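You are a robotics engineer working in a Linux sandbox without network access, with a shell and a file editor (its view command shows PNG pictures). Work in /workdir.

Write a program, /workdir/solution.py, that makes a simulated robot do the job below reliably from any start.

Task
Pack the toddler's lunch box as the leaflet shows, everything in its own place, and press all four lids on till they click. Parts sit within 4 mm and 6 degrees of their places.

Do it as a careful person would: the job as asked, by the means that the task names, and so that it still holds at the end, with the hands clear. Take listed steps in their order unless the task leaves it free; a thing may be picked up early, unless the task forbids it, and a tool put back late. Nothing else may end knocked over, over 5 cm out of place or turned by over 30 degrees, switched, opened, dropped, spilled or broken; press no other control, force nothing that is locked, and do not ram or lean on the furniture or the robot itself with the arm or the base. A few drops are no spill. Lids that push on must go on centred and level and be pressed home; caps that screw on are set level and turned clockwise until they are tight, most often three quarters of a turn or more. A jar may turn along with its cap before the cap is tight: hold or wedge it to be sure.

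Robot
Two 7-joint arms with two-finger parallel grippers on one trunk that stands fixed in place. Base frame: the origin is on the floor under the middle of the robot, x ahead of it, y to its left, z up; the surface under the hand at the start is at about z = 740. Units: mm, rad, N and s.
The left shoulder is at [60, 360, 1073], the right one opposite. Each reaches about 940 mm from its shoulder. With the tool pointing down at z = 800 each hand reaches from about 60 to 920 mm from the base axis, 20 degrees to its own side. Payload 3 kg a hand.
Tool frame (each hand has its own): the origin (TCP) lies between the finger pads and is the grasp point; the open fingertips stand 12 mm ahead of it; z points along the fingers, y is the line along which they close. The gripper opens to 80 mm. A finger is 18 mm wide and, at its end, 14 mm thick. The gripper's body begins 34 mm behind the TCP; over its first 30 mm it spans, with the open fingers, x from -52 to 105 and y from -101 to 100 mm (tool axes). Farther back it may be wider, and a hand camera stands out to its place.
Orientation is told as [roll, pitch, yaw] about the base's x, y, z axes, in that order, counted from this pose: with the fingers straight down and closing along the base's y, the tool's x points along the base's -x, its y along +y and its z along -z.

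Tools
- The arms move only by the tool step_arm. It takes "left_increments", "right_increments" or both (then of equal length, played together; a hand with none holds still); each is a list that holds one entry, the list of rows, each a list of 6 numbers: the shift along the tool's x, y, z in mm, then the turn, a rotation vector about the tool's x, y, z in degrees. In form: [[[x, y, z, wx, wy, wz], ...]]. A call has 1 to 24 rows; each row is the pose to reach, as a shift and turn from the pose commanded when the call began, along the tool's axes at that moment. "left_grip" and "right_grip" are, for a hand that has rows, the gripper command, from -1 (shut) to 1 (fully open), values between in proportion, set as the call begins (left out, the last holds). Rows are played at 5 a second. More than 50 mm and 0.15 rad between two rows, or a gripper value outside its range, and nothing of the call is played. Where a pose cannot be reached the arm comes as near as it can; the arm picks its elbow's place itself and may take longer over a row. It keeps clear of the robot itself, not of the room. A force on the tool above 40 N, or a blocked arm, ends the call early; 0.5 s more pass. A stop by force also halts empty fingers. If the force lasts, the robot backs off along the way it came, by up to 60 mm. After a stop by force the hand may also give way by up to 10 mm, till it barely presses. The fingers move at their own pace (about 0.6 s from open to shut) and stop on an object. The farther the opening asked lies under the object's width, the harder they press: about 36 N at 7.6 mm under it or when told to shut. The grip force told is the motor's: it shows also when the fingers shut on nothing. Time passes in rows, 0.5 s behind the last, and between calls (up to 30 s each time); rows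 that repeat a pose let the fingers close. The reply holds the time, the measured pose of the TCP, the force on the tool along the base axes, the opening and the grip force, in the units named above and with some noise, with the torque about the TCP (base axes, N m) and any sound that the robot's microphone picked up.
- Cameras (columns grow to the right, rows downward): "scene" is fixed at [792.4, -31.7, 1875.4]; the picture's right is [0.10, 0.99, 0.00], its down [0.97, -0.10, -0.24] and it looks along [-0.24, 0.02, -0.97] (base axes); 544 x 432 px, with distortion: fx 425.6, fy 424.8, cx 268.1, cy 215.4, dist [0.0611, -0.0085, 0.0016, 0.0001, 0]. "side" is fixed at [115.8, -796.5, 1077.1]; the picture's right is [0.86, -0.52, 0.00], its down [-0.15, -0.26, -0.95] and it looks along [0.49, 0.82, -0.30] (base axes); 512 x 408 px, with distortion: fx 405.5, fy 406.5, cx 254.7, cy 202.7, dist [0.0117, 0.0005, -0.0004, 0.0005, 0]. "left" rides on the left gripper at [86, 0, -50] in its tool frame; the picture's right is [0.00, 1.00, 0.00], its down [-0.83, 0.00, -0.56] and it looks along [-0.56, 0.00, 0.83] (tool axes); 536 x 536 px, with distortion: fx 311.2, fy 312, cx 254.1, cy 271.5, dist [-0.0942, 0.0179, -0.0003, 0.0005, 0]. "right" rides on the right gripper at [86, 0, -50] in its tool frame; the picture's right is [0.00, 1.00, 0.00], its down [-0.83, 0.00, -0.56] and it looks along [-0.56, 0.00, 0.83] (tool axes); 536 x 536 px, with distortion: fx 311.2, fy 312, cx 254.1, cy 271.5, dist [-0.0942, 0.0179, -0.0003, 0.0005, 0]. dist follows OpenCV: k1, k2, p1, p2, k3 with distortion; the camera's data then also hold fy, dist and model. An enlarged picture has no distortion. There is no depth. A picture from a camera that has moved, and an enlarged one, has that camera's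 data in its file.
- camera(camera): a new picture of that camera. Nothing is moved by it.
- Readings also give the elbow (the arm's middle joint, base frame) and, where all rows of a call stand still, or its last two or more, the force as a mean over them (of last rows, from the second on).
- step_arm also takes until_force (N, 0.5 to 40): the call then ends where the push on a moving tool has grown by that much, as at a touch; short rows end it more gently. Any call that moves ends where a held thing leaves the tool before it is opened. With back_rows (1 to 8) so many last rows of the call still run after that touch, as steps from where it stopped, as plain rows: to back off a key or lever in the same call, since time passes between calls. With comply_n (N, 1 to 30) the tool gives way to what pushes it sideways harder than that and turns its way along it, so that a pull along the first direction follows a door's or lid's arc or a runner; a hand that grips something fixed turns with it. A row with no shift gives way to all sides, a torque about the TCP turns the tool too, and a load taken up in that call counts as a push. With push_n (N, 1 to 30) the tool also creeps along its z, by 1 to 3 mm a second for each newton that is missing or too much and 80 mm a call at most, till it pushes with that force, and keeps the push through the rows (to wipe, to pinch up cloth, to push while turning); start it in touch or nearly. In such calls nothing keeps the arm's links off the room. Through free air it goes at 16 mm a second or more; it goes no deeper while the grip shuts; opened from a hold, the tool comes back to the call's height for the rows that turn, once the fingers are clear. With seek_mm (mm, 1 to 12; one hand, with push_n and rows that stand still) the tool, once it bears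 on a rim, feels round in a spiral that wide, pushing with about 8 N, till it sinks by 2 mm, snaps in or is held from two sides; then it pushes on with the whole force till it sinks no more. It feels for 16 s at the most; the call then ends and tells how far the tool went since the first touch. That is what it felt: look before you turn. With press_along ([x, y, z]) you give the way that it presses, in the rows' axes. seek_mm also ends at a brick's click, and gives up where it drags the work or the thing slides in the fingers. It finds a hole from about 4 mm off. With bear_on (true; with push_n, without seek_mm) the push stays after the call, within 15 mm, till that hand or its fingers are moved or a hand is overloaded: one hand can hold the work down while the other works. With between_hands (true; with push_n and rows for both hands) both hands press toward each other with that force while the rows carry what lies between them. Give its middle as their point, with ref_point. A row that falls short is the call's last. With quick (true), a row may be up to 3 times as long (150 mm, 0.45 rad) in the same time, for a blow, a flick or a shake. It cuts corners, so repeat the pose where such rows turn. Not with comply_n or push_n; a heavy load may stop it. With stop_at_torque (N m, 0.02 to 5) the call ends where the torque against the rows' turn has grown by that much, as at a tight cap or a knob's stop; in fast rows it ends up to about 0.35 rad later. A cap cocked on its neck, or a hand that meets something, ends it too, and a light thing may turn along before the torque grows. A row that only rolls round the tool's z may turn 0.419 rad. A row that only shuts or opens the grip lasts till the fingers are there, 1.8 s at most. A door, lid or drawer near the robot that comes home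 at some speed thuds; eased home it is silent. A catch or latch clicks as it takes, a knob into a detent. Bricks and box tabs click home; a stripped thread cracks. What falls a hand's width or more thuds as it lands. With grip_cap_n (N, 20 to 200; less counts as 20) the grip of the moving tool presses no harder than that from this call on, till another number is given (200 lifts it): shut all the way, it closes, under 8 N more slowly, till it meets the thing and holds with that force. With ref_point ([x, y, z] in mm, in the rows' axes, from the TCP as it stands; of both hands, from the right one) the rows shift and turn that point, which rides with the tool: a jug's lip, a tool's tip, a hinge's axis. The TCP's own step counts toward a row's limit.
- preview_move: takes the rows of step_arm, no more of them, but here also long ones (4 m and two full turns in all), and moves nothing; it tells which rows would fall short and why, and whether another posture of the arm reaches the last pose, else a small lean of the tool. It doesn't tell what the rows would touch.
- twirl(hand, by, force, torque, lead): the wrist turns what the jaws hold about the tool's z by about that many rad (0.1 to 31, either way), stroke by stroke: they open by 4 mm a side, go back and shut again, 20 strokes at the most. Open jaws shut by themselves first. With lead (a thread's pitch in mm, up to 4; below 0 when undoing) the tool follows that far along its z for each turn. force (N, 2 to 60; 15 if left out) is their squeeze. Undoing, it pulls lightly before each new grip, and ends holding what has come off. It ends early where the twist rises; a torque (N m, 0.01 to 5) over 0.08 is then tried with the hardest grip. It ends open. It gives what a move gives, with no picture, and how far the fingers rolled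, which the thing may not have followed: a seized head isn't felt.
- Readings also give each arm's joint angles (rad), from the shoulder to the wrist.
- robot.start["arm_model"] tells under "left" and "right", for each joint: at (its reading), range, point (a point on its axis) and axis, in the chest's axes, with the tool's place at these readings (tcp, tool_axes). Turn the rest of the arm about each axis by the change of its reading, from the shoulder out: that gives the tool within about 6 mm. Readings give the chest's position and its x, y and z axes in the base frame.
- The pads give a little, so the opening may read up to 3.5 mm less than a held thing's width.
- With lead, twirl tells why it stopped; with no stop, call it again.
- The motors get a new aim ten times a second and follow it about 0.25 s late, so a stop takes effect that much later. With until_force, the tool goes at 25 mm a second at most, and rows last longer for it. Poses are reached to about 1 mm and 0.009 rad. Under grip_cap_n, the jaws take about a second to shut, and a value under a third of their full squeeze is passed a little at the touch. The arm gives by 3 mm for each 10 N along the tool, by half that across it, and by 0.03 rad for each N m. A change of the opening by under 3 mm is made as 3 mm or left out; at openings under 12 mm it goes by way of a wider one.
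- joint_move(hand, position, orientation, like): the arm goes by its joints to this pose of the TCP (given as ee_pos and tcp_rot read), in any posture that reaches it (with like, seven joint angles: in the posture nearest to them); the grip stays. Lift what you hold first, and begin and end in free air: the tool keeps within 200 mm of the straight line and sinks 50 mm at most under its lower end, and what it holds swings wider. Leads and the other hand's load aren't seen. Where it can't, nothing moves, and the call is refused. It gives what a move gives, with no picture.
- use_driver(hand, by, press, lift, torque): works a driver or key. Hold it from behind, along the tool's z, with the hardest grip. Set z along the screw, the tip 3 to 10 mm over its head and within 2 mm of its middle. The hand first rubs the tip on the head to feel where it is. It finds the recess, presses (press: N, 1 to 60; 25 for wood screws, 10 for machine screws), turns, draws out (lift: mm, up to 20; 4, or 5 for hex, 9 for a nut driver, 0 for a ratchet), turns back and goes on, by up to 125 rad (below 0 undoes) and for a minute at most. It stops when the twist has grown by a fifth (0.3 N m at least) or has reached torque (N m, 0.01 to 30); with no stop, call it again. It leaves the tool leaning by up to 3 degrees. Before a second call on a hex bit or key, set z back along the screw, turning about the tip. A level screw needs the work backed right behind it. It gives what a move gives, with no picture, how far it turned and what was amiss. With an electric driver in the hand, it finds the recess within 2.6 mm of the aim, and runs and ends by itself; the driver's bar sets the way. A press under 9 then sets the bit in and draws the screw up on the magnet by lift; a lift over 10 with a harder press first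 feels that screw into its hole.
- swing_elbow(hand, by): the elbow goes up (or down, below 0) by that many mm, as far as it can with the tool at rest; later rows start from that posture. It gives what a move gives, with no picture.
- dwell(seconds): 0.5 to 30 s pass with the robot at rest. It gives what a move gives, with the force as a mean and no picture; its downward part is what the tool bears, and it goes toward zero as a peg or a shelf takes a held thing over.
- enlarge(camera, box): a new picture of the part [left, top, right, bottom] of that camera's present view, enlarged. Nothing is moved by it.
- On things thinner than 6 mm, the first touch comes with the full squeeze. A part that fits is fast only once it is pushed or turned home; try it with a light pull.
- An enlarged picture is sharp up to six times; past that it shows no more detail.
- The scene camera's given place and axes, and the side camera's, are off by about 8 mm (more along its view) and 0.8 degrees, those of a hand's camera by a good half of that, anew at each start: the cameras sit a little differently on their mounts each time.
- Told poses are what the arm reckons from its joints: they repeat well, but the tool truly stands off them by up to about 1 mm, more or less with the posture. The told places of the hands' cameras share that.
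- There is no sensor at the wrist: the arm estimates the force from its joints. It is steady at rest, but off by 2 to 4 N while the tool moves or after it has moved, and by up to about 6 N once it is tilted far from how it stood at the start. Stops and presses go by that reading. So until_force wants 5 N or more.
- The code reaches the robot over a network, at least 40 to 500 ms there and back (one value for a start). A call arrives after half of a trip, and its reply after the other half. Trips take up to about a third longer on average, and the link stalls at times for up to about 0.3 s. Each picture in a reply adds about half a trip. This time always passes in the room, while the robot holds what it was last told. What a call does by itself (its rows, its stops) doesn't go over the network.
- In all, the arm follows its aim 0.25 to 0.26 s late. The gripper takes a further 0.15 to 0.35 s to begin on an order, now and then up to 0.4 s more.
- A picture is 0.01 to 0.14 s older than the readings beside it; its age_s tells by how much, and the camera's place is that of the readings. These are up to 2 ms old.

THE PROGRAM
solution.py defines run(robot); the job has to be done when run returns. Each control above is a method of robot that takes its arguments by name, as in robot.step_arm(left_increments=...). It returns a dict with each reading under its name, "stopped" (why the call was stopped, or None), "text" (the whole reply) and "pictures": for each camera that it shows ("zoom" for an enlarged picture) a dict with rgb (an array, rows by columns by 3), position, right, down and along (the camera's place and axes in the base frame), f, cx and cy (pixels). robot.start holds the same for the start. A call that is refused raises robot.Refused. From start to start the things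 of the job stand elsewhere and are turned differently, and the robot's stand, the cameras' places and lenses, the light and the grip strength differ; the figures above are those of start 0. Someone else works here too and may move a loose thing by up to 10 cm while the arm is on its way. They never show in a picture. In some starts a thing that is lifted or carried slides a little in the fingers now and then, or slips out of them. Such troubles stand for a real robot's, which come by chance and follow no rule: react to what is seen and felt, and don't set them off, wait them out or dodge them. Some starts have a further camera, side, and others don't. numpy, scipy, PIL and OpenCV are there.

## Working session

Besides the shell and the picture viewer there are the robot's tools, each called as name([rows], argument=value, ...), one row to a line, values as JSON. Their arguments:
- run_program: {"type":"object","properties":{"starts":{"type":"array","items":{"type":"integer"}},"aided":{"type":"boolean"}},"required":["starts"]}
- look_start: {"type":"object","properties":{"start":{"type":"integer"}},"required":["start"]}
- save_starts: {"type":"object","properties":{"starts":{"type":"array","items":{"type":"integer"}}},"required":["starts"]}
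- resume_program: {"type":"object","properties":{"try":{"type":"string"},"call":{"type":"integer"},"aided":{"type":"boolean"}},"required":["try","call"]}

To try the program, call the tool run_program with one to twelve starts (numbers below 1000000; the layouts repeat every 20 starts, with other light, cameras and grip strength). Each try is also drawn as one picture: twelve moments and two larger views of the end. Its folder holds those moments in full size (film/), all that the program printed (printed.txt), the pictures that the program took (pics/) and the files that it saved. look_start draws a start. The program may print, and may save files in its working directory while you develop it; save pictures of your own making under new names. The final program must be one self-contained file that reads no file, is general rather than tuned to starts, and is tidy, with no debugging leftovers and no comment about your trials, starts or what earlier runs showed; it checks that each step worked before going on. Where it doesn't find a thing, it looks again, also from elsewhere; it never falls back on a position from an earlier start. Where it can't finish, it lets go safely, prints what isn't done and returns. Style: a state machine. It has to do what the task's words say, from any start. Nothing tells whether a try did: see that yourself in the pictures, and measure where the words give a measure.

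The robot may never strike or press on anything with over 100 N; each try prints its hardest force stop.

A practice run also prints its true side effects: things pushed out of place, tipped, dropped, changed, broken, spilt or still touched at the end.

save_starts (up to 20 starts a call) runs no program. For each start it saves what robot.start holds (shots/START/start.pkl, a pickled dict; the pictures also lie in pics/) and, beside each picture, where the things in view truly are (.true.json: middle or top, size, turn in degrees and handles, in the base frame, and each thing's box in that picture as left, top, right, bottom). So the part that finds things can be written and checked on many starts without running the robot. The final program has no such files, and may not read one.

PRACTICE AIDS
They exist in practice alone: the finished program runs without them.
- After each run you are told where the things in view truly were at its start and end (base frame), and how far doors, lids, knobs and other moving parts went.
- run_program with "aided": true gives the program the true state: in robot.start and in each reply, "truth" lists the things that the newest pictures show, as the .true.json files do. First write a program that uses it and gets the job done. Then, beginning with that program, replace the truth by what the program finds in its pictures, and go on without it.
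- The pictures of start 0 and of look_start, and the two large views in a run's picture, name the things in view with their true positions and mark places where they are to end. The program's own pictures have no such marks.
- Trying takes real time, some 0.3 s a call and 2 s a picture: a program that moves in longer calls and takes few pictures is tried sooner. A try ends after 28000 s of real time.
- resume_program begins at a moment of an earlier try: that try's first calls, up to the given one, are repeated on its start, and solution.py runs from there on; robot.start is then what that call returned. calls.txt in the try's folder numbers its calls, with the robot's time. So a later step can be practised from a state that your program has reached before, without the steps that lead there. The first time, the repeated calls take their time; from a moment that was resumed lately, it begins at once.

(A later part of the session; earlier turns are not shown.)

```bash
cd /workdir; cat src/e_plan.py
```

```text
# ----------------------------------------------------------------------------- planning

def surface(solids, spacing):
    """Points spread over the faces of blocks."""
    points = []
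    for solid in solids:
        low, high = solid.min(0), solid.max(0)
        axes = [np.linspace(a, b, int(np.ceil((b - a) / spacing)) + 1) for a, b in zip(low, high)]
        grid = np.stack(np.meshgrid(*axes), -1).reshape(-1, 3)
        points.append(grid[np.any((grid == low) | (grid == high), axis=1)])
    return np.vstack(points)


CAMERA = pose((86, 0, -50), turn((0, -34 * DEG, 0)))
BODY = np.vstack([surface([block((-29, 29), (-100, 100), (-56, -35)), block((-51, -30), (-45, 45), (-80, -58))], 11.0),
                  apply(CAMERA, surface([block((-12, 12), (-12, 12), (-18, 0))], 9.0))])
WRIST = surface([block((-33, 33), (-100, 100), (-105, -60)), block((-60, 60), (-60, 60), (-260, -110))], 30.0)


@lru_cache
def finger_points(opening):
    return surface(hand_blocks(opening)[1:], 4.8)


class Terrain:
    """The height of all that stands on the table, widened by three margins."""

    TIGHT, EASY, WIDE = 2, 5, 8

    def __init__(self, things, least=0.0):
        self.origin = WORK_AREA[0]
        heights = np.zeros(np.diff(WORK_AREA, axis=0)[0].astype(int), np.float32)
        solids = [apply(thing.frame, solid) for thing in things for solid in thing.kind.solids]
        for solid in sorted(solids, key=lambda solid: solid[:, 2].max()):
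            corners = ((solid[:, 1::-1] - self.origin[::-1]) * 16).astype(np.int32)
            cv2.fillConvexPoly(heights, cv2.convexHull(corners), float(solid[:, 2].max() - TABLE), shift=4)
        heights = np.maximum(heights, least)
        self.heights = {margin: cv2.dilate(heights, disc(margin)) for margin in (0, self.TIGHT, self.EASY, self.WIDE)}

    def under(self, points, margin):
        heights = self.heights[margin]
        cells = np.clip(np.rint(points[:, :2] - self.origin).astype(int), 0, np.array(heights.shape) - 1)
        return TABLE + heights[cells[:, 0], cells[:, 1]]

    def room(self, frame, points, margin):
        """How far points of a frame could sink before they touch."""
        placed = apply(frame, points)
        return (placed[:, 2] - self.under(placed, margin)).min()

    def hand_room(self, frame, opening, margin=TIGHT):
        return min(self.room(frame, finger_points(round(opening)), margin), self.room(frame, BODY, self.WIDE) - 1.5,
                   self.room(frame, WRIST, self.WIDE) - 10)


@dataclass
class Hold:
    """How the jaws take a kind of thing: they close along its y."""
    height: float               # of the TCP over its foot
    width: float
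    squeeze: float              # the opening asked
    offsets: tuple = (0,)       # along its length
    rolls: tuple = (0,)         # leans and
    skews: tuple = (0,)         # turns of the hand, in degrees, that it follows when the jaws shut
    soft: bool = False
    bite: float = 1.6           # how deep the fingertips are set on its top to drag it

    @property
    def release(self):
        return max(self.width + 6, 14)


ROLLS = (0, -3, 3, -6, 6, -9, 9, -12, 12, -16, 16, -20, 20)
HOLDS = {
    LONG_DIVIDER: Hold(32, 4, 0, (0, -15, 15, -55, 55), ROLLS),
    SHORT_DIVIDER: Hold(32, 4, 0, (-19, 19, 0), ROLLS),
    ORANGE_POT: Hold(39, 50, 42), GREEN_POT: Hold(39, 50, 42), PURPLE_POT: Hold(39, 50, 42),
    POT_LID: Hold(16.5, 57, 49), SANDWICH: Hold(24, 50, 47.4, (0, -8, 8), ROLLS[:5], soft=True, bite=0.7),
    RICE_CAKE: Hold(17, 50, 45.3, soft=True, bite=2.0),
    MUFFIN: Hold(31, 50, 45, skews=(0, -8, 8, -16, 16), soft=True, bite=4.0),
    FORK: Hold(18, 16, 10, (-16, -2, -34), ROLLS), SPOON: Hold(18, 16, 10, (-16, -2, -34), ROLLS),
    ICE_PACK: Hold(46, 20, 13, (0, -18, 18, -34, 34, -47, 47), ROLLS), COVER: Hold(36, 14, 0, (0, -15, 15), ROLLS[:5]),
}


@dataclass
class Option:
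    """One way to take a thing or to put it down."""
    cost: float
    tool: np.ndarray
    opening: float = 0.0        # of the jaws on their way down
    fall: float = 0.0           # how far the tool stays above where it would be with more room


@dataclass
class Plan:
    cost: float
    arm: Arm
    thing: Thing
    grasp: np.ndarray           # the tool in the thing's frame
    pick: Option
    place: Option
    spot: np.ndarray = None     # where the thing is put down on its way, if it is

    def adapt_pick(self, terrain):
        """Brings the pick up to date; returns whether it is still much the same."""
        old, self.pick = self.pick, best_pick(self.arm, self.thing, self.grasp, terrain, self.pick.tool)
        return (self.pick.cost < old.cost + 20 and gap(self.pick.tool, old.tool) < 12
                and angle_between(self.pick.tool, old.tool) < 20 * DEG)

    def set_aside(self, grasp, things, arms):
        """Changes the plan to putting the held thing down, where it came from or at a free spot."""
        kind, terrain = self.thing.kind, Terrain(things)
        spots = [] if kind in DIVIDERS else free_spots(self.thing, things, terrain, arms)
        if not self.thing.perched and tilt_of(self.thing.frame) < 3 * DEG:
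            spots.insert(0, self.thing.frame)
        for spot in spots:
            place = best_place(self.arm, kind, equals(kind, spot), grasp, terrain, self.arm.pose)
            if place.cost < np.inf and place.fall < 4 and (self.spot is None or gap(spot, self.spot) > 50):
                self.grasp, self.place, self.spot = grasp, place, spot
                return


@dataclass
class Drag:
    """The fingertips on a thing's top take it to a goal, as the tool goes from start to end."""
    arm: Arm
    goal: np.ndarray
    start: np.ndarray
    end: np.ndarray
    opening: float
    bite: float


def spins(kind):
    count = kind.symmetry or 24
    return [level(0, 0, 0, 2 * np.pi * k / count) for k in range(count)]


def grasps(kind):
    """The tool frames in which a thing can be held, with what each costs."""
    hold = HOLDS[kind]
    for rank, offset in enumerate(hold.offsets):
        for flip in (0, np.pi) if kind.symmetry == 1 else (0,):
            for pitch in range(-88, 89, 8) if kind.symmetry == 0 and len(kind.landings) > 1 else range(-48, 49, 8):
                pads = level(offset, 0, hold.height - 6, flip) @ pose(rotation=turn((0, pitch * DEG, 0)))
                lift = 6 + min(abs(pitch), 40) / 25
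                yield pads @ pose((0, 0, lift)) @ DOWN, 0.1 * abs(offset - hold.offsets[0]) + 0.1 * abs(pitch)


def aligned(thing):
    """A thing's frame; a round one is turned so that its y is level."""
    if thing.kind.symmetry:
        return thing.frame
    return thing.frame @ level(0, 0, 0, np.arctan2(thing.frame[2, 1], thing.frame[2, 0]) if tilt_of(thing.frame) > 0.03
                               else -yaw_of(thing.frame))


def strain(arm, frame, like=None):
    """What an arm's posture costs, more if it is unlike a given one; infinite where it does not reach."""
    if not arm.reaches(frame) or tilt_of(frame @ DOWN) > 50 * DEG:
        return np.inf
    if like is not None:
        return strain(arm, frame) + 0.4 * angle_between(frame, like) / DEG
    twist, reserve = abs(arm.twist(frame)) / DEG, arm.reserve(frame)
    return (0.3 * tilt_of(frame @ DOWN) / DEG + 0.02 * twist + 0.2 * max(twist - 125, 0) + 0.3 * max(12 - reserve, 0)
            + 0.6 * max(8 - arm.wrist_bend(frame) / DEG, 0) + 0.02 * max(-arm.side * frame[1, 3] - 100, 0))


def best_pick(arm, thing, grasp, terrain, like=None):
    """The best tool pose from which the shutting jaws bring a thing into this grasp."""
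    hold, frame, options = HOLDS[thing.kind], aligned(thing), []
    for spin in spins(thing.kind):
        exact = frame @ spin @ grasp
        if abs(exact[2, 1]) < 0.45 and exact[2, 2] < -0.5 and arm.reserve(exact) > -70:
            for roll, skew in product(hold.rolls, hold.skews):
                pads = exact @ pose(rotation=turn((roll * DEG, 0, skew * DEG)))
                cost = abs(roll) + 0.15 * roll ** 2 + 1.5 * abs(skew) + 30 * abs(exact[2, 1])
                options.append(Option(strain(arm, pads, like) + cost, pads))
    spare = np.clip(thing.kind.size[2] + 6 - hold.height, 1.5, 5)
    best = Option(np.inf, frame)
    for option in sorted(options, key=lambda option: option.cost):
        for extra, margin, penalty in ((19, Terrain.EASY, 0), (14, Terrain.TIGHT, 6), (9, Terrain.TIGHT, 16)):
            if option.cost + penalty < best.cost:
                opening = max(hold.width + extra, 14)
                lift = max(1.5 - terrain.hand_room(option.tool, opening, margin), 0)
                if lift < spare and option.cost + penalty + 3 * lift < best.cost:
                    best = Option(option.cost + penalty + 3 * lift, shifted(option.tool, UP * lift), opening, lift)
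    return best


def set_down(arm, kind, pads, terrain, like):
    """The lowest that the tool can come towards this pose with room to let go."""
    if not arm.reaches(pads) and not arm.reaches(shifted(pads, UP * 30)):
        return Option(np.inf, pads)
    hold = HOLDS[kind]
    fall = max(1 - min(terrain.hand_room(pads, opening) for opening in (max(hold.width - 8 * hold.soft, 0), hold.release)), 0)
    pads = shifted(pads, UP * fall)
    return Option(strain(arm, pads, like) + fall, pads, hold.release, fall)


def best_place(arm, kind, goals, grasp, terrain, like=None):
    """goals are the frames at which the thing may be put, each with its cost."""
    options = []
    for goal, cost in goals:
        options.append(set_down(arm, kind, goal @ grasp, terrain, like))
        options[-1].cost += cost
    return min(options, key=lambda option: option.cost)


def equals(kind, goal):
    return [(goal @ spin, 0.0) for spin in spins(kind)]


def nearest_equal(kind, goal, frame):
    """Of the frames that put a thing at its goal, the one that is turned most like this frame."""
    if not kind.symmetry:
        return level(*goal[:3, 3], yaw_of(frame))
    return min((goal @ spin for spin in spins(kind)), key=lambda equal: angle_between(equal, frame))


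def best_drag(arm, thing, goal, terrain):
    """The handiest Drag by this arm, or None."""
    kind, long = thing.kind, thing.kind.size[0] > 100
    opening, along = 20 if long else 28 if kind in (MUFFIN, *POTS) else 0, -18 if kind.symmetry == 1 else 0
    start = level(*thing.frame[:2, 3], goal[2, 3], yaw_of(thing.frame))
    heading, outward = unit(goal[:3, 3] - start[:3, 3]), np.cross(unit((start[:3, 3] - arm.shoulder) * (1, 1, 0)), UP)
    for lean in np.arange(0, 50, 8) * DEG:
        options = []
        for yaw, aside in product((90, 270), (0, -4, 4)) if long else product(range(0, 360, 15), (0,)):
            hand = tool((0, 0, 0), yaw_of(start) + yaw * DEG, lean * outward)
            fingers = apply(hand, finger_points(opening))
            tips = fingers[fingers[:, 2] < fingers[:, 2].min() + 0.5].mean(0)
            hand = shifted(hand, apply(start, (along, aside, kind.size[2])) - tips)
            ends = hand, goal @ inverse(start) @ hand
            cost = strain(arm, ends[0], arm.pose) + strain(arm, ends[1]) + abs(aside)
            if cost < np.inf and min(terrain.hand_room(end, opening, 0) for end in ends) > 2:
                cramped = min(terrain.hand_room(end, opening) for end in ends) < 2
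                rocking = abs(hand[:3, 0] @ heading) * (kind is MUFFIN)     # unless a finger is ahead and one behind
                options.append((cost + 100 * cramped + 150 * rocking, Drag(arm, goal, *ends, opening, HOLDS[kind].bite)))
        if options:
            return min(options, key=lambda option: option[0])[1]
    return None


def clearing(arms, things, thing):
    """The shortest Drag that brings a thing to where a hand can take it, or None."""
    kind, terrain = thing.kind, Terrain([other for other in things if other is not thing])
    upright = tilt_of(thing.frame) < 5 * DEG and kind not in (*DIVIDERS, *POTS)
    headings = range(0, 360, 180 if kind.size[2] > kind.size[1] else 30) if upright else ()
    plain = [grasp for grasp, cost in grasps(kind) if tilt_of(grasp @ DOWN) < (1 if kind is ICE_PACK else 25) * DEG]
    for distance, heading in product(range(20, 141, 20), headings):
        along = turn((0, 0, yaw_of(thing.frame) + heading * DEG))[:, 0]
        way = [shifted(thing.frame, along * reach) for reach in range(10, distance + 1, 10)]
        if all(terrain.room(frame, skin(kind), 0) > -1.5 for frame in way) and any(
                best_pick(arm, Thing(kind, way[-2]), grasp, terrain).cost < 25 for arm, grasp in product(arms, plain)):
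            for drag in filter(None, (best_drag(arm, thing, way[-1], terrain) for arm in arms)):
                return drag
    return None


def free_spots(thing, others, terrain, arms):
    """Free, level places for a thing among the others, the handiest first."""
    heights = terrain.heights[0][::2, ::2]
    edges = cv2.morphologyEx(heights, cv2.MORPH_GRADIENT, np.ones((3, 3))) > 1
    room = 2 * cv2.distanceTransform(1 - edges.astype(np.uint8), cv2.DIST_L2, 5)
    middles = [other.middle[:2] for other in others + [thing] if other.kind is not LEAFLET]
    among = cv2.convexHull(np.array(middles, np.float32))
    box = next(other.footprint for other in others if other.kind is BOX)
    needed = np.linalg.norm(thing.kind.size[:2]) / 2 + 8
    rated = []
    for i, j in 10 * np.argwhere(((heights < BOARD.size[2] + 1) & (room > needed))[::10, ::10]):
        place = WORK_AREA[0] + 2 * np.array([i, j])
        if covers(among, place) and not covers(box, place):
            far = max(np.linalg.norm(place - arm.shoulder[:2]) for arm in arms)
            cost = (max(needed + 45 - room[i, j], 0) + 0.25 * max(far - 760, 0)
                    + 0.03 * np.linalg.norm(place - thing.middle[:2]))
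            rated.append((cost, np.r_[place, TABLE + heights[i, j]]))
    chosen = []
    for _, place in sorted(rated, key=lambda entry: entry[0]):
        if len(chosen) < 5 and all(np.linalg.norm(place - other) > 70 for other in chosen):
            chosen.append(place)
    return [level(*place, yaw) for place in chosen for yaw in np.arange(8 if thing.kind.symmetry else 1) * np.pi / 4]


class Planner:
    """Finds the arm and the grasp with which a thing gets to its goal, if need be with a stop on the way."""

    DETOUR = 30.0   # the cost of a stop

    def __init__(self, arms, things, thing, goal):
        self.arms, self.thing, self.kind, self.goals = arms, thing, thing.kind, equals(thing.kind, goal)
        self.others = [other for other in things if other is not thing]
        self.without, terrain = Terrain(self.others), Terrain(things)
        holds = [(arm, grasp, cost + arm.handicap) for arm in arms for grasp, cost in grasps(self.kind)]
        picks = [(arm, grasp, cost, best_pick(arm, thing, grasp, terrain)) for arm, grasp, cost in holds]
        self.picks = sorted((entry for entry in picks if entry[3].cost < np.inf), key=lambda e: e[2] + e[3].cost)[:24]
        straight = [(arm, grasp, cost + best_place(arm, self.kind, self.goals, grasp, self.without).cost)
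                    for arm, grasp, cost in holds if tilt_of(grasp @ DOWN) < 10 * DEG]
        self.straight = sorted(straight, key=lambda entry: entry[2])[:8]

    def towards(self, goals, spot=None):
        places = [best_place(arm, self.kind, goals, grasp, self.without) for arm, grasp, _, _ in self.picks]
        return [Plan(cost + pick.cost + place.cost, arm, self.thing, grasp, pick, place, spot)
                for (arm, grasp, cost, pick), place in zip(self.picks, places) if place.cost < np.inf]

    def stops(self, spot):
        """The frames in which the thing may be put down at a spot, each with its cost."""
        leans = [(0, 0.0)]
        if tilt_of(self.thing.frame) > 45 * DEG:
            leans += [(lean * DEG, 1.2 * abs(lean)) for lean in (-24, -12, 12, 24)]
            leans += [(side * tilt_of(self.thing.frame), 70.0) for side in (-1, 1)]
        turns = [np.eye(4)] if self.kind.symmetry else spins(self.kind)
        return [(spot @ spin @ (lying(self.kind.points, (0, lean, 0)) if lean else np.eye(4)), cost)
                for lean, cost in leans for spin in turns]

    def onward(self, spot):
        """What it would cost to go on from a spot with a straight hand."""
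        thing = Thing(self.kind, spot)
        return min([150] + [cost + best_pick(arm, thing, grasp, self.without).cost for arm, grasp, cost in self.straight])

    def best(self):
        plans = [plan for plan in self.towards(self.goals) if plan.place.fall < 62]
        for plan in plans:
            plan.cost += tilt_of(plan.grasp @ DOWN) / DEG
        if self.kind not in DIVIDERS and all(plan.cost > self.straight[0][2] + self.DETOUR for plan in plans):
            for spot in free_spots(self.thing, self.others, self.without, self.arms):
                ways = [plan for plan in self.towards(self.stops(spot), spot) if plan.place.fall < 4]
                if ways:
                    plans.append(min(ways, key=lambda plan: plan.cost))
                    plans[-1].cost += self.DETOUR + self.onward(spot)
        return min(plans, key=lambda plan: plan.cost, default=None)


@lru_cache
def skin(kind):
    return surface(kind.solids, 7.0) if kind.size[0] > 60 else kind.points


def clear_height(frame, opening, load, terrain):
    """The height of the tool at which it and the points of its load pass well over everything."""
    room = terrain.hand_room(frame, opening, Terrain.WIDE)
    if load is not None:
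        room = min(room, terrain.room(frame, load, Terrain.WIDE))
    return frame[2, 3] - room + 10


def route(arm, goal, opening, load, terrain):
    """The corners of a low, free way from the hand's pose to the goal, or to just above what is there."""
    def drawn_in(frame, distance):
        return shifted(frame, distance * unit((arm.shoulder - frame[:3, 3]) * (1, 1, 0)))

    def frames_along(corners):
        return [frame for start, end in zip(corners, corners[1:]) for frame in arm.line(start, end, 14.0)]

    best_cost, best = np.inf, None
    for first, last in sorted(product((0, 70, 150), repeat=2), key=sum):
        if 0.3 * (first + last) + goal[2, 3] < best_cost:
            corners = [arm.pose, drawn_in(arm.pose, first), drawn_in(goal, last), goal]
            height = max(clear_height(frame, opening, load, terrain) for frame in frames_along(corners))
            corners = [raised_to(frame, max(frame[2, 3], height)) for frame in corners]
            cost = (max(height, goal[2, 3]) + 0.3 * (first + last)
                    + 100 * sum(not arm.reaches(frame) for frame in frames_along(corners)))
            if cost < best_cost:
                best_cost, best = cost, corners
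    return best + [best[-1], raised_to(goal, max(goal[2, 3], clear_height(goal, opening, load, terrain)))]
```

```bash
cd /workdir; cat src/f_bench.py src/d_search.py
```

```text
# ----------------------------------------------------------------------------- the bench

def around(point, radius):
    return np.clip(point[:2] + np.array([[-radius], [radius]]), *WORK_AREA)


def on_table(frame):
    return level(*frame[:2, 3], TABLE, yaw_of(frame))


def straightened(thing):
    """A thing's frame without its lean, unless it has fallen over."""
    if tilt_of(thing.frame) > 35 * DEG:
        return thing.frame
    return moved(thing.frame, np.r_[0, 0, 0, -lean_of(thing.frame[:3, 2])], thing.kind.middle)


class Bench:
    """What is known of the things on the table, and the means to look at them and to move over them."""

    def __init__(self, robot):
        self.robot, self.readings = robot, dict(robot.start)
        self.arms = [Arm(robot, name, self.readings) for name in ("left", "right")]
        self.box, self.loose, self.packed = None, [], []

    @property
    def things(self):
        return ([self.box] if self.box else []) + self.loose + self.packed

    def missing(self):
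        """How many things of each kind are not accounted for."""
        return {kind: kind.count - sum(thing.kind is kind for thing in self.things) for kind in KINDS}

    def screens(self, thing):
        return [other for other in self.things if other is not thing and other.kind not in (BOARD, LEAFLET)
                and gap(other.frame, thing.frame) < 150 + other.kind.size[0] / 2]

    def go(self, arm, goal, opening=None, load=None):
        """Takes a hand and the points of its load to the goal, or above it, well over all that may stand about."""
        widest = max(arm.opening, opening or 0)
        stop = arm.move(*route(arm, goal, widest, load, Terrain(self.things, RIM)), opening=opening)
        if stop:
            raise Fault(f"the {arm.name} hand was stopped on its way: {stop}")

    def rise(self, arm, load=None):
        """Lifts a hand straight up till it and its load are over all that may stand about."""
        height = clear_height(arm.pose, arm.opening, load, Terrain(self.things, RIM))
        if height > arm.pose[2, 3]:
            arm.move(raised_to(arm.pose, height), step=12)

    def park(self, arm):
        if np.linalg.norm(arm.pose[:3, 3] - arm.home[:3, 3]) > 20:
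            self.go(arm, arm.home, 80)
        if arm.wound > 0.45:
            arm.unwind()

    def travel(self, arm, goal, opening):
        """As go for an empty hand, once the other arm is out of the way."""
        self.park(self.arms[arm is self.arms[0]])
        if arm.wound > 0.9:
            self.park(arm)
        self.go(arm, goal, opening)

    def look(self, arm):
        reply = self.robot.camera(camera=arm.name)
        self.readings.update(reply)
        return View(reply["pictures"][arm.name], arm.pose, arm.opening, arm.mount, arm.balance)

    def tour(self, arm, stations):
        """Views from each of these tool poses."""
        views = []
        for station in stations:
            self.travel(arm, arm.within_reach(station), 80)
            views.append(self.look(arm))
        return views

    def look_down(self, arm, thing):
        """A view of a thing from close above."""
        return self.tour(arm, [tool((*thing.middle[:2], 950), yaw_of(arm.pose @ DOWN)) @ pose((-35, 0, 0))])[0]

    def drag(self, way, firmness):
        """Draws a thing along with the fingertips on its top; returns False if its top stands too high."""
        arm, bite = way.arm, UP * (way.bite + 0.5 * min(firmness, 3))
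        self.travel(arm, shifted(way.start, UP * 12), way.opening)
        too_high = arm.move(shifted(way.start, UP * 3), step=4, until_force=5)
        if not too_high:
            arm.move(shifted(way.start, -bite), shifted(way.end, -bite), step=1 + gap(way.start, way.end) / 30)
        self.rise(arm)
        return not too_high

    def stations(self, arm, shift=0.0):
        """Tool poses from which an arm's camera covers its half of the table."""
        x = self.box.middle[0] + shift
        return [tool((max(x + dx, 310), y * arm.side, 1080), 0) for dx, y in ((-190, 420), (60, 420), (60, 140), (-190, 140))]

    def sweep(self, shift):
        """Looks over the whole table again for what is missing."""
        views = [view for arm in self.arms for view in self.tour(arm, self.stations(arm, shift))]
        self.loose += discover(self.missing(), views, self.things)

    def circle(self, arm, point):
        """Views of a point from three sides."""
        yaw = arm.bearing(point) - arm.side * 45 * DEG
        return self.tour(arm, [tool((*point[:2], 960), yaw + arm.side * extra * DEG) for extra in (80, 0, -80)])

    def calibrate(self, arm, views, close_views):
        """Finds the colour cast and the true pose of an arm's camera, and with them the box."""
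        arm.balance = table_colour(views)
        for view in views:
            view.rebalance(arm.balance)
        for start in [self.box] + search(BOX, close_views, area=around(self.box.middle, 280)):
            mount, found = calibrate(views, on_table(start.frame))
            if found.score > 0.75:
                arm.mount, self.box.frame = mount, facing(found.frame, close_views)
                return
        raise Fault("the box is not to be made out")

    def move_box(self, frame):
        change, self.box.frame = frame @ inverse(self.box.frame), frame
        for thing in self.packed:
            thing.frame = change @ thing.frame

    def follow_box(self, view, screens=()):
        """Fits the box near where it was; returns whether the view bears it out."""
        prior = close_to(self.box.frame, np.zeros(3), (1, 1, 0.3, 0.001, 0.001, 0.01))
        found = fit(BOX, self.box.frame, [view], prior, (3, 2, 1.5), screens)
        if found.score < 0.6:
            farther = fit(BOX, self.box.frame, [view], prior, (8, 6, 4, 2.5, 1.5), screens)
            found = farther if farther.score > found.score + 0.08 else found
        if found.score > 0.4:
            self.move_box(on_table(found.frame))
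        return found.score > 0.4

    def seek_box(self, views):
        """Finds the box after it has been moved."""
        found = search(BOX, views, area=around(self.box.middle, 280))
        if not found or found[0].trust < CREDIBLE:
            raise Fault("the box is not to be seen")
        yaw = yaw_of(self.box.frame)
        self.move_box(level(*found[0].frame[:2, 3], TABLE, yaw + wrap(yaw_of(found[0].frame) - yaw, np.pi)))

    def measure(self, thing, view):
        """Fits a thing that sits level in the box; returns whether the view bears it out."""
        prior, screens = close_to(thing.frame, thing.kind.middle, (5, 5, 0.5, 0.005, 0.005, 0.1)), self.screens(thing)
        if thing.kind in (SANDWICH, RICE_CAKE, *CUTLERY):
            found = fit(crown(thing.kind), thing.frame, [view.brightened()], prior, (8, 5, 4, 3.5), screens)
        else:
            found = fit(thing.kind, thing.frame, [view], prior, (8, 5, 3, 2, 1.5), screens)
        if found.score > 0.35:
            thing.frame = raised_to(found.frame, thing.frame[2, 3])
        return found.score > 0.35

    def relocate(self, thing, views):
        """Finds a loose thing where it was or, failing that, nearby; returns whether it did."""
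        others = [other for other in self.things if other is not thing]
        supports = [other for other in others if other.kind in SUPPORTS]
        reaches = (6, 4, 2.5, 1.5)
        if thing.perched:
            found = fit(thing.kind, thing.frame, views, resting(thing.kind, thing.frame), reaches, self.screens(thing))
        else:
            found = settle(thing.kind, straightened(thing), views, supports, self.screens(thing), reaches)
        if 3 * DEG < tilt_of(thing.frame) < 35 * DEG:
            prior = resting(thing.kind, thing.frame, 2.0, 0.1)
            leaning = fit(thing.kind, thing.frame, views, prior, reaches, self.screens(thing))
            found = leaning if leaning.score > found.score + 0.03 else found
        if found.score < 0.55:
            nearby = discover({thing.kind: 1}, views, others, around(thing.middle, 120 + thing.kind.size[0] / 2))
            found = max([found] + nearby, key=lambda candidate: candidate.trust)
        if found.score > 0.4:
            thing.frame = found.frame
        return found.score > 0.4

    def seek_dropped(self, arm, kind, point):
        """The thing of this kind that has landed near a point, or None."""
        views, area = self.circle(arm, point), around(point, 110 + kind.size[0] / 2)
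        if covers(self.box.footprint, point, 40):
            self.follow_box(views[1])
        found = tumbled(kind, views, self.things, area)
        for plain in discover({kind: 1}, views, self.things, area):
            if plain.score > found.score - 0.06:
                return plain
        return found if found.score > CREDIBLE else None

    def review(self, thing, view):
        """Notices neighbours of a thing that are no longer where they were."""
        for other in self.screens(thing):
            if other in self.loose and other.kind not in SUPPORTS:
                found = fit(other.kind, other.frame, [view], resting(other.kind, other.frame), (4, 2), self.screens(other))
                if found.seen > 50 and found.score < 0.25:
                    self.relocate(other, [view])

    def load_in_hand(self, arm, kind, frame, view):
        """Fits a thing that was taken in this frame; it may since have slid down or swung between the pads."""
        shape = gripped(kind, arm.opening)
        pads, axes = apply(inverse(frame), view.tool[:3, 3]), turn((0, 0, yaw_of(view.tool @ DOWN)))
        roll = 0.03 if HOLDS[kind].soft or kind is ICE_PACK else 0.003
        best = fit(shape, frame, [view], close_to(frame, pads, (1, 1, 0.4, roll, 0.005, 0.003), axes), (4, 2.5, 1.5))
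        to_beat = best.score + 0.12
        for slide, swing in ((3, 0), (8, 0), (4, 14), (4, -14), (4, 30), (4, -30)):
            if to_beat < (1 if slide < 4 else 0.7):
                start = moved(frame, np.r_[-slide * UP, swing * DEG * axes[:, 1]], pads)
                prior = close_to(start, pads, (1, 1, 3, max(roll, 0.01), 0.08, 0.01), axes)
                found = fit(shape, start, [view], prior, (10, 7, 4, 2.5, 1.5))
                if found.score > to_beat:
                    best, to_beat = found, found.score + 0.05
        return best


# ----------------------------------------------------------------------------- finding

GRID = 3.0
CREDIBLE = 0.38
WORK_AREA = np.array([[240.0, -720.0], [1060.0, 720.0]])


def covers(footprint, point, margin=0.0):
    return cv2.pointPolygonTest(footprint, tuple(map(float, point[:2])), True) > -margin


def plan_view(colour, height, views, area):
    """How strongly the views show a colour at each place of a level plane."""
    x, y = np.mgrid[area[0, 0]:area[1, 0]:GRID, area[0, 1]:area[1, 1]:GRID]
    points = np.c_[x.ravel(), y.ravel(), np.full(x.size, height)]
    total, weights = np.zeros(x.shape), np.full(x.shape, 0.03)
    for view in views:
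        pixels = view.project(points)[0].reshape(*x.shape, 2)
        steepness = ((view.eye[2] - height) / np.linalg.norm(points - view.eye, axis=1)).reshape(x.shape)
        weight = view.sample(view.field, pixels) * steepness ** 4
        table = np.median(view.contrast(colour)[view.field > 0][::16])
        total += weight * np.maximum(view.sample(view.contrast(colour), pixels) - table, -0.1)
        weights += weight
    return (total / weights).astype(np.float32)


def stencil(kind, frame):
    """A filter that answers to a thing's footprint standing out from its surround."""
    half = int(np.linalg.norm(kind.size[:2]) / 2 / GRID) + 9
    inside = np.zeros((2 * half + 1,) * 2, np.uint8)
    for points, colour in kind.hulls:
        if colour == kind.colour:
            corners = (apply(frame, points)[:, 1::-1] / GRID + half) * 16
            cv2.fillConvexPoly(inside, cv2.convexHull(corners.astype(np.int32)), 1, shift=4)
    smear = int((0.55 * kind.size[2] - kind.size[1]) / 2 / GRID)
    if smear > 0:
        inside = cv2.dilate(inside, disc(smear))
    away = cv2.distanceTransform(1 - inside, cv2.DIST_L2, 3)
    core = (inside > 0) & (cv2.distanceTransform(inside, cv2.DIST_L2, 3) < 7)
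    surround = (away > 1) & (away < 6)
    return (core / core.sum() - surround / surround.sum()).astype(np.float32)


def guesses(kind, rest, views, area, number, taken, floor=TABLE):
    """The likeliest frames on a floor, away from the taken footprints, for a thing that lies in this way."""
    coloured = apply(rest, np.vstack([points for points, colour in kind.hulls if colour == kind.colour]))
    rest = shifted(rest, (coloured.min(0) + coloured.max(0)) * (-0.5, -0.5, 0))
    image = plan_view(kind.colour, floor + (RIM if kind is BOX else min(coloured[:, 2].max(), 22) + 2), views, area)
    order = kind.symmetry if tilt_of(rest) < 0.1 else 1
    step = np.clip(14 / max(kind.size[:2]), 4 * DEG, 30 * DEG)
    yaws = np.arange(0, 2 * np.pi / order, step) if order else [0.0]
    answers = np.array([cv2.filter2D(image, -1, stencil(kind, level(0, 0, 0, yaw) @ rest)) for yaw in yaws])
    best = answers.max(0)
    peaks = np.argwhere((best == cv2.dilate(best, np.ones((9, 9)))) & (best > 0.1))
    peaks = [peak for peak in peaks if not any(covers(footprint, area[0] + GRID * peak) for footprint in taken)]
    frames = []
    for i, j in sorted(peaks, key=lambda peak: -best[tuple(peak)])[:number]:
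        yaw = yaws[answers[:, i, j].argmax()]
        turns = [0] if order != 1 else [0, np.pi] if kind.symmetry else np.arange(8) * np.pi / 4
        frames += [level(*(area[0] + GRID * np.array([i, j])), floor, yaw + extra) @ rest for extra in turns]
    return frames


def best_views(kind, frame, views, number=4):
    """The views that show most of a thing, and from nearest."""
    points = apply(frame, kind.points[::max(len(kind.points) // 24, 1)])
    merits = [view.sees(points).mean() ** 2 / np.linalg.norm(view.eye - frame[:3, 3]) for view in views]
    return [views[k] for k in np.argsort(merits)[::-1][:number] if merits[k] > 0.1 * max(merits)]


def footings(kind, frame, supports):
    """The ways in which a thing at this place may rest: on the table, on a support, or against its edge.

    Yields each as a starting frame, its prior and the handicap of its score.
    """
    middle = apply(frame, kind.middle)
    base = shifted(frame, UP * (TABLE - apply(frame, kind.points)[:, 2].min()))
    on_table = True
    for support in supports:
        local, half = apply(inverse(support.frame), middle)[:2], support.kind.size[:2] / 2
        outward = local - np.clip(local, -half + 6, half - 6)
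        beyond, height = (abs(local) - half).max(), support.kind.size[2]
        on_table &= beyond > -6
        if beyond < 6:
            start = shifted(base, UP * height)
            yield start, resting(kind, start), 0.0
        if -6 < beyond < max(kind.size[:2]) / 2 + 8 and kind.size[0] < 150:
            down = unit(support.frame[:3, :2] @ outward)
            slope = np.arctan2(height, max(kind.size[:2]) * 0.75)
            start = moved(base, np.r_[0, 0, height * 0.7, slope * np.cross(UP, down)], kind.middle)
            yield start, resting(kind, start, 2.0, 0.1), 0.03
    if on_table:
        yield base, resting(kind, base), 0.0


def settle(kind, frame, views, supports, screens=(), reaches=(10, 6, 4, 2.5, 1.5)):
    """The best fit of a thing near this frame."""
    views = best_views(kind, frame, views)
    fits = [Thing(kind, frame)]
    for start, prior, handicap in footings(kind, frame, supports) if views else ():
        fits.append(fit(kind, start, views, prior, reaches, screens))
        fits[-1].score -= handicap
    return max(fits, key=lambda thing: thing.score)


def search(kind, views, known=(), area=WORK_AREA):
    """All that looks like this kind of thing in the views, apart from the known things; the best first."""
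    supports = [thing for thing in known if thing.kind in SUPPORTS]
    screens = [thing for thing in known if thing.kind in (BOX, RACK)]
    taken = [thing.footprint for thing in known if thing.kind not in SUPPORTS]
    number = kind.count + (9 if kind.colour in PALE else 3)
    reaches = (25, 15, 10, 6, 4, 2.5, 1.5) if kind.size[0] > 150 else (10, 6, 4, 2.5, 1.5)
    frames = [frame for rest in kind.rests for frame in guesses(kind, rest, views, area, number, taken)]
    if kind in DIVIDERS:
        frames += [rack.frame @ level(0, y, 0) for rack in supports if rack.kind is RACK for y in SLOTS]
    found = [settle(kind, frame, views, supports, screens, reaches) for frame in frames]
    if kind is BOX:     # its narrow compartments are so dark that a fit may leave them out
        found += [settle(kind, thing.frame @ level(x, y, 0), views, supports, screens, reaches)
                  for thing in sorted(found, key=lambda thing: -thing.trust)[:3:2] if thing.score < 0.85
                  for x, y in ((35, 0), (-35, 0), (0, 35), (0, -35))]
    return sorted(found, key=lambda thing: -thing.trust)


def tumbled(kind, views, known, area):
    """The best fit of a dropped thing that may have landed at any height and lean, in views from several sides."""
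    alike = [thing for thing in known if thing.kind.colour == kind.colour or {thing.kind.colour, kind.colour} <= set(PALE)]
    screens = [thing for thing in known if thing.kind in (BOX, RACK, *DIVIDERS)]
    fits = [Thing(kind, np.eye(4))]
    for floor, rest in product(TABLE + np.array([4, 24, 44]), kind.landings):
        taken = [thing.footprint for thing in alike if thing.middle[2] > floor - 10]
        for frame in guesses(kind, rest, views, area, 3, taken, floor):
            found = fit(kind, frame, views, resting(kind, frame, 15, 0.4), (14, 10, 7, 5, 3, 2, 1.5), screens)
            if (apply(found.frame, kind.points)[:, 2].min() > TABLE - 3
                    and all(np.linalg.norm(found.middle - thing.middle) > 10 for thing in alike)):
                found.perched = True
                fits.append(found)
    return max(fits, key=lambda thing: thing.trust)


def overlap(first, second):
    """Whether two fitted things claim the same room."""
    return (first.kind in SUPPORTS) == (second.kind in SUPPORTS) and (
        covers(first.footprint, second.middle, 6) or covers(second.footprint, first.middle, 6))


def discover(wanted, views, known, area=WORK_AREA):
    """Looks for as many things of each kind as wanted says, apart from the known ones."""
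    found = []
    for group in ((BOX, LEAFLET, COVER, BOARD, RACK), PARTS):
        fits = [thing for kind in group if wanted.get(kind) for thing in search(kind, views, known + found, area)]
        for thing in sorted(fits, key=lambda thing: -thing.trust):
            if (thing.trust > CREDIBLE and sum(other.kind is thing.kind for other in found) < wanted[thing.kind]
                    and not any(overlap(thing, other) for other in known + found)):
                found.append(thing)
    return found
```

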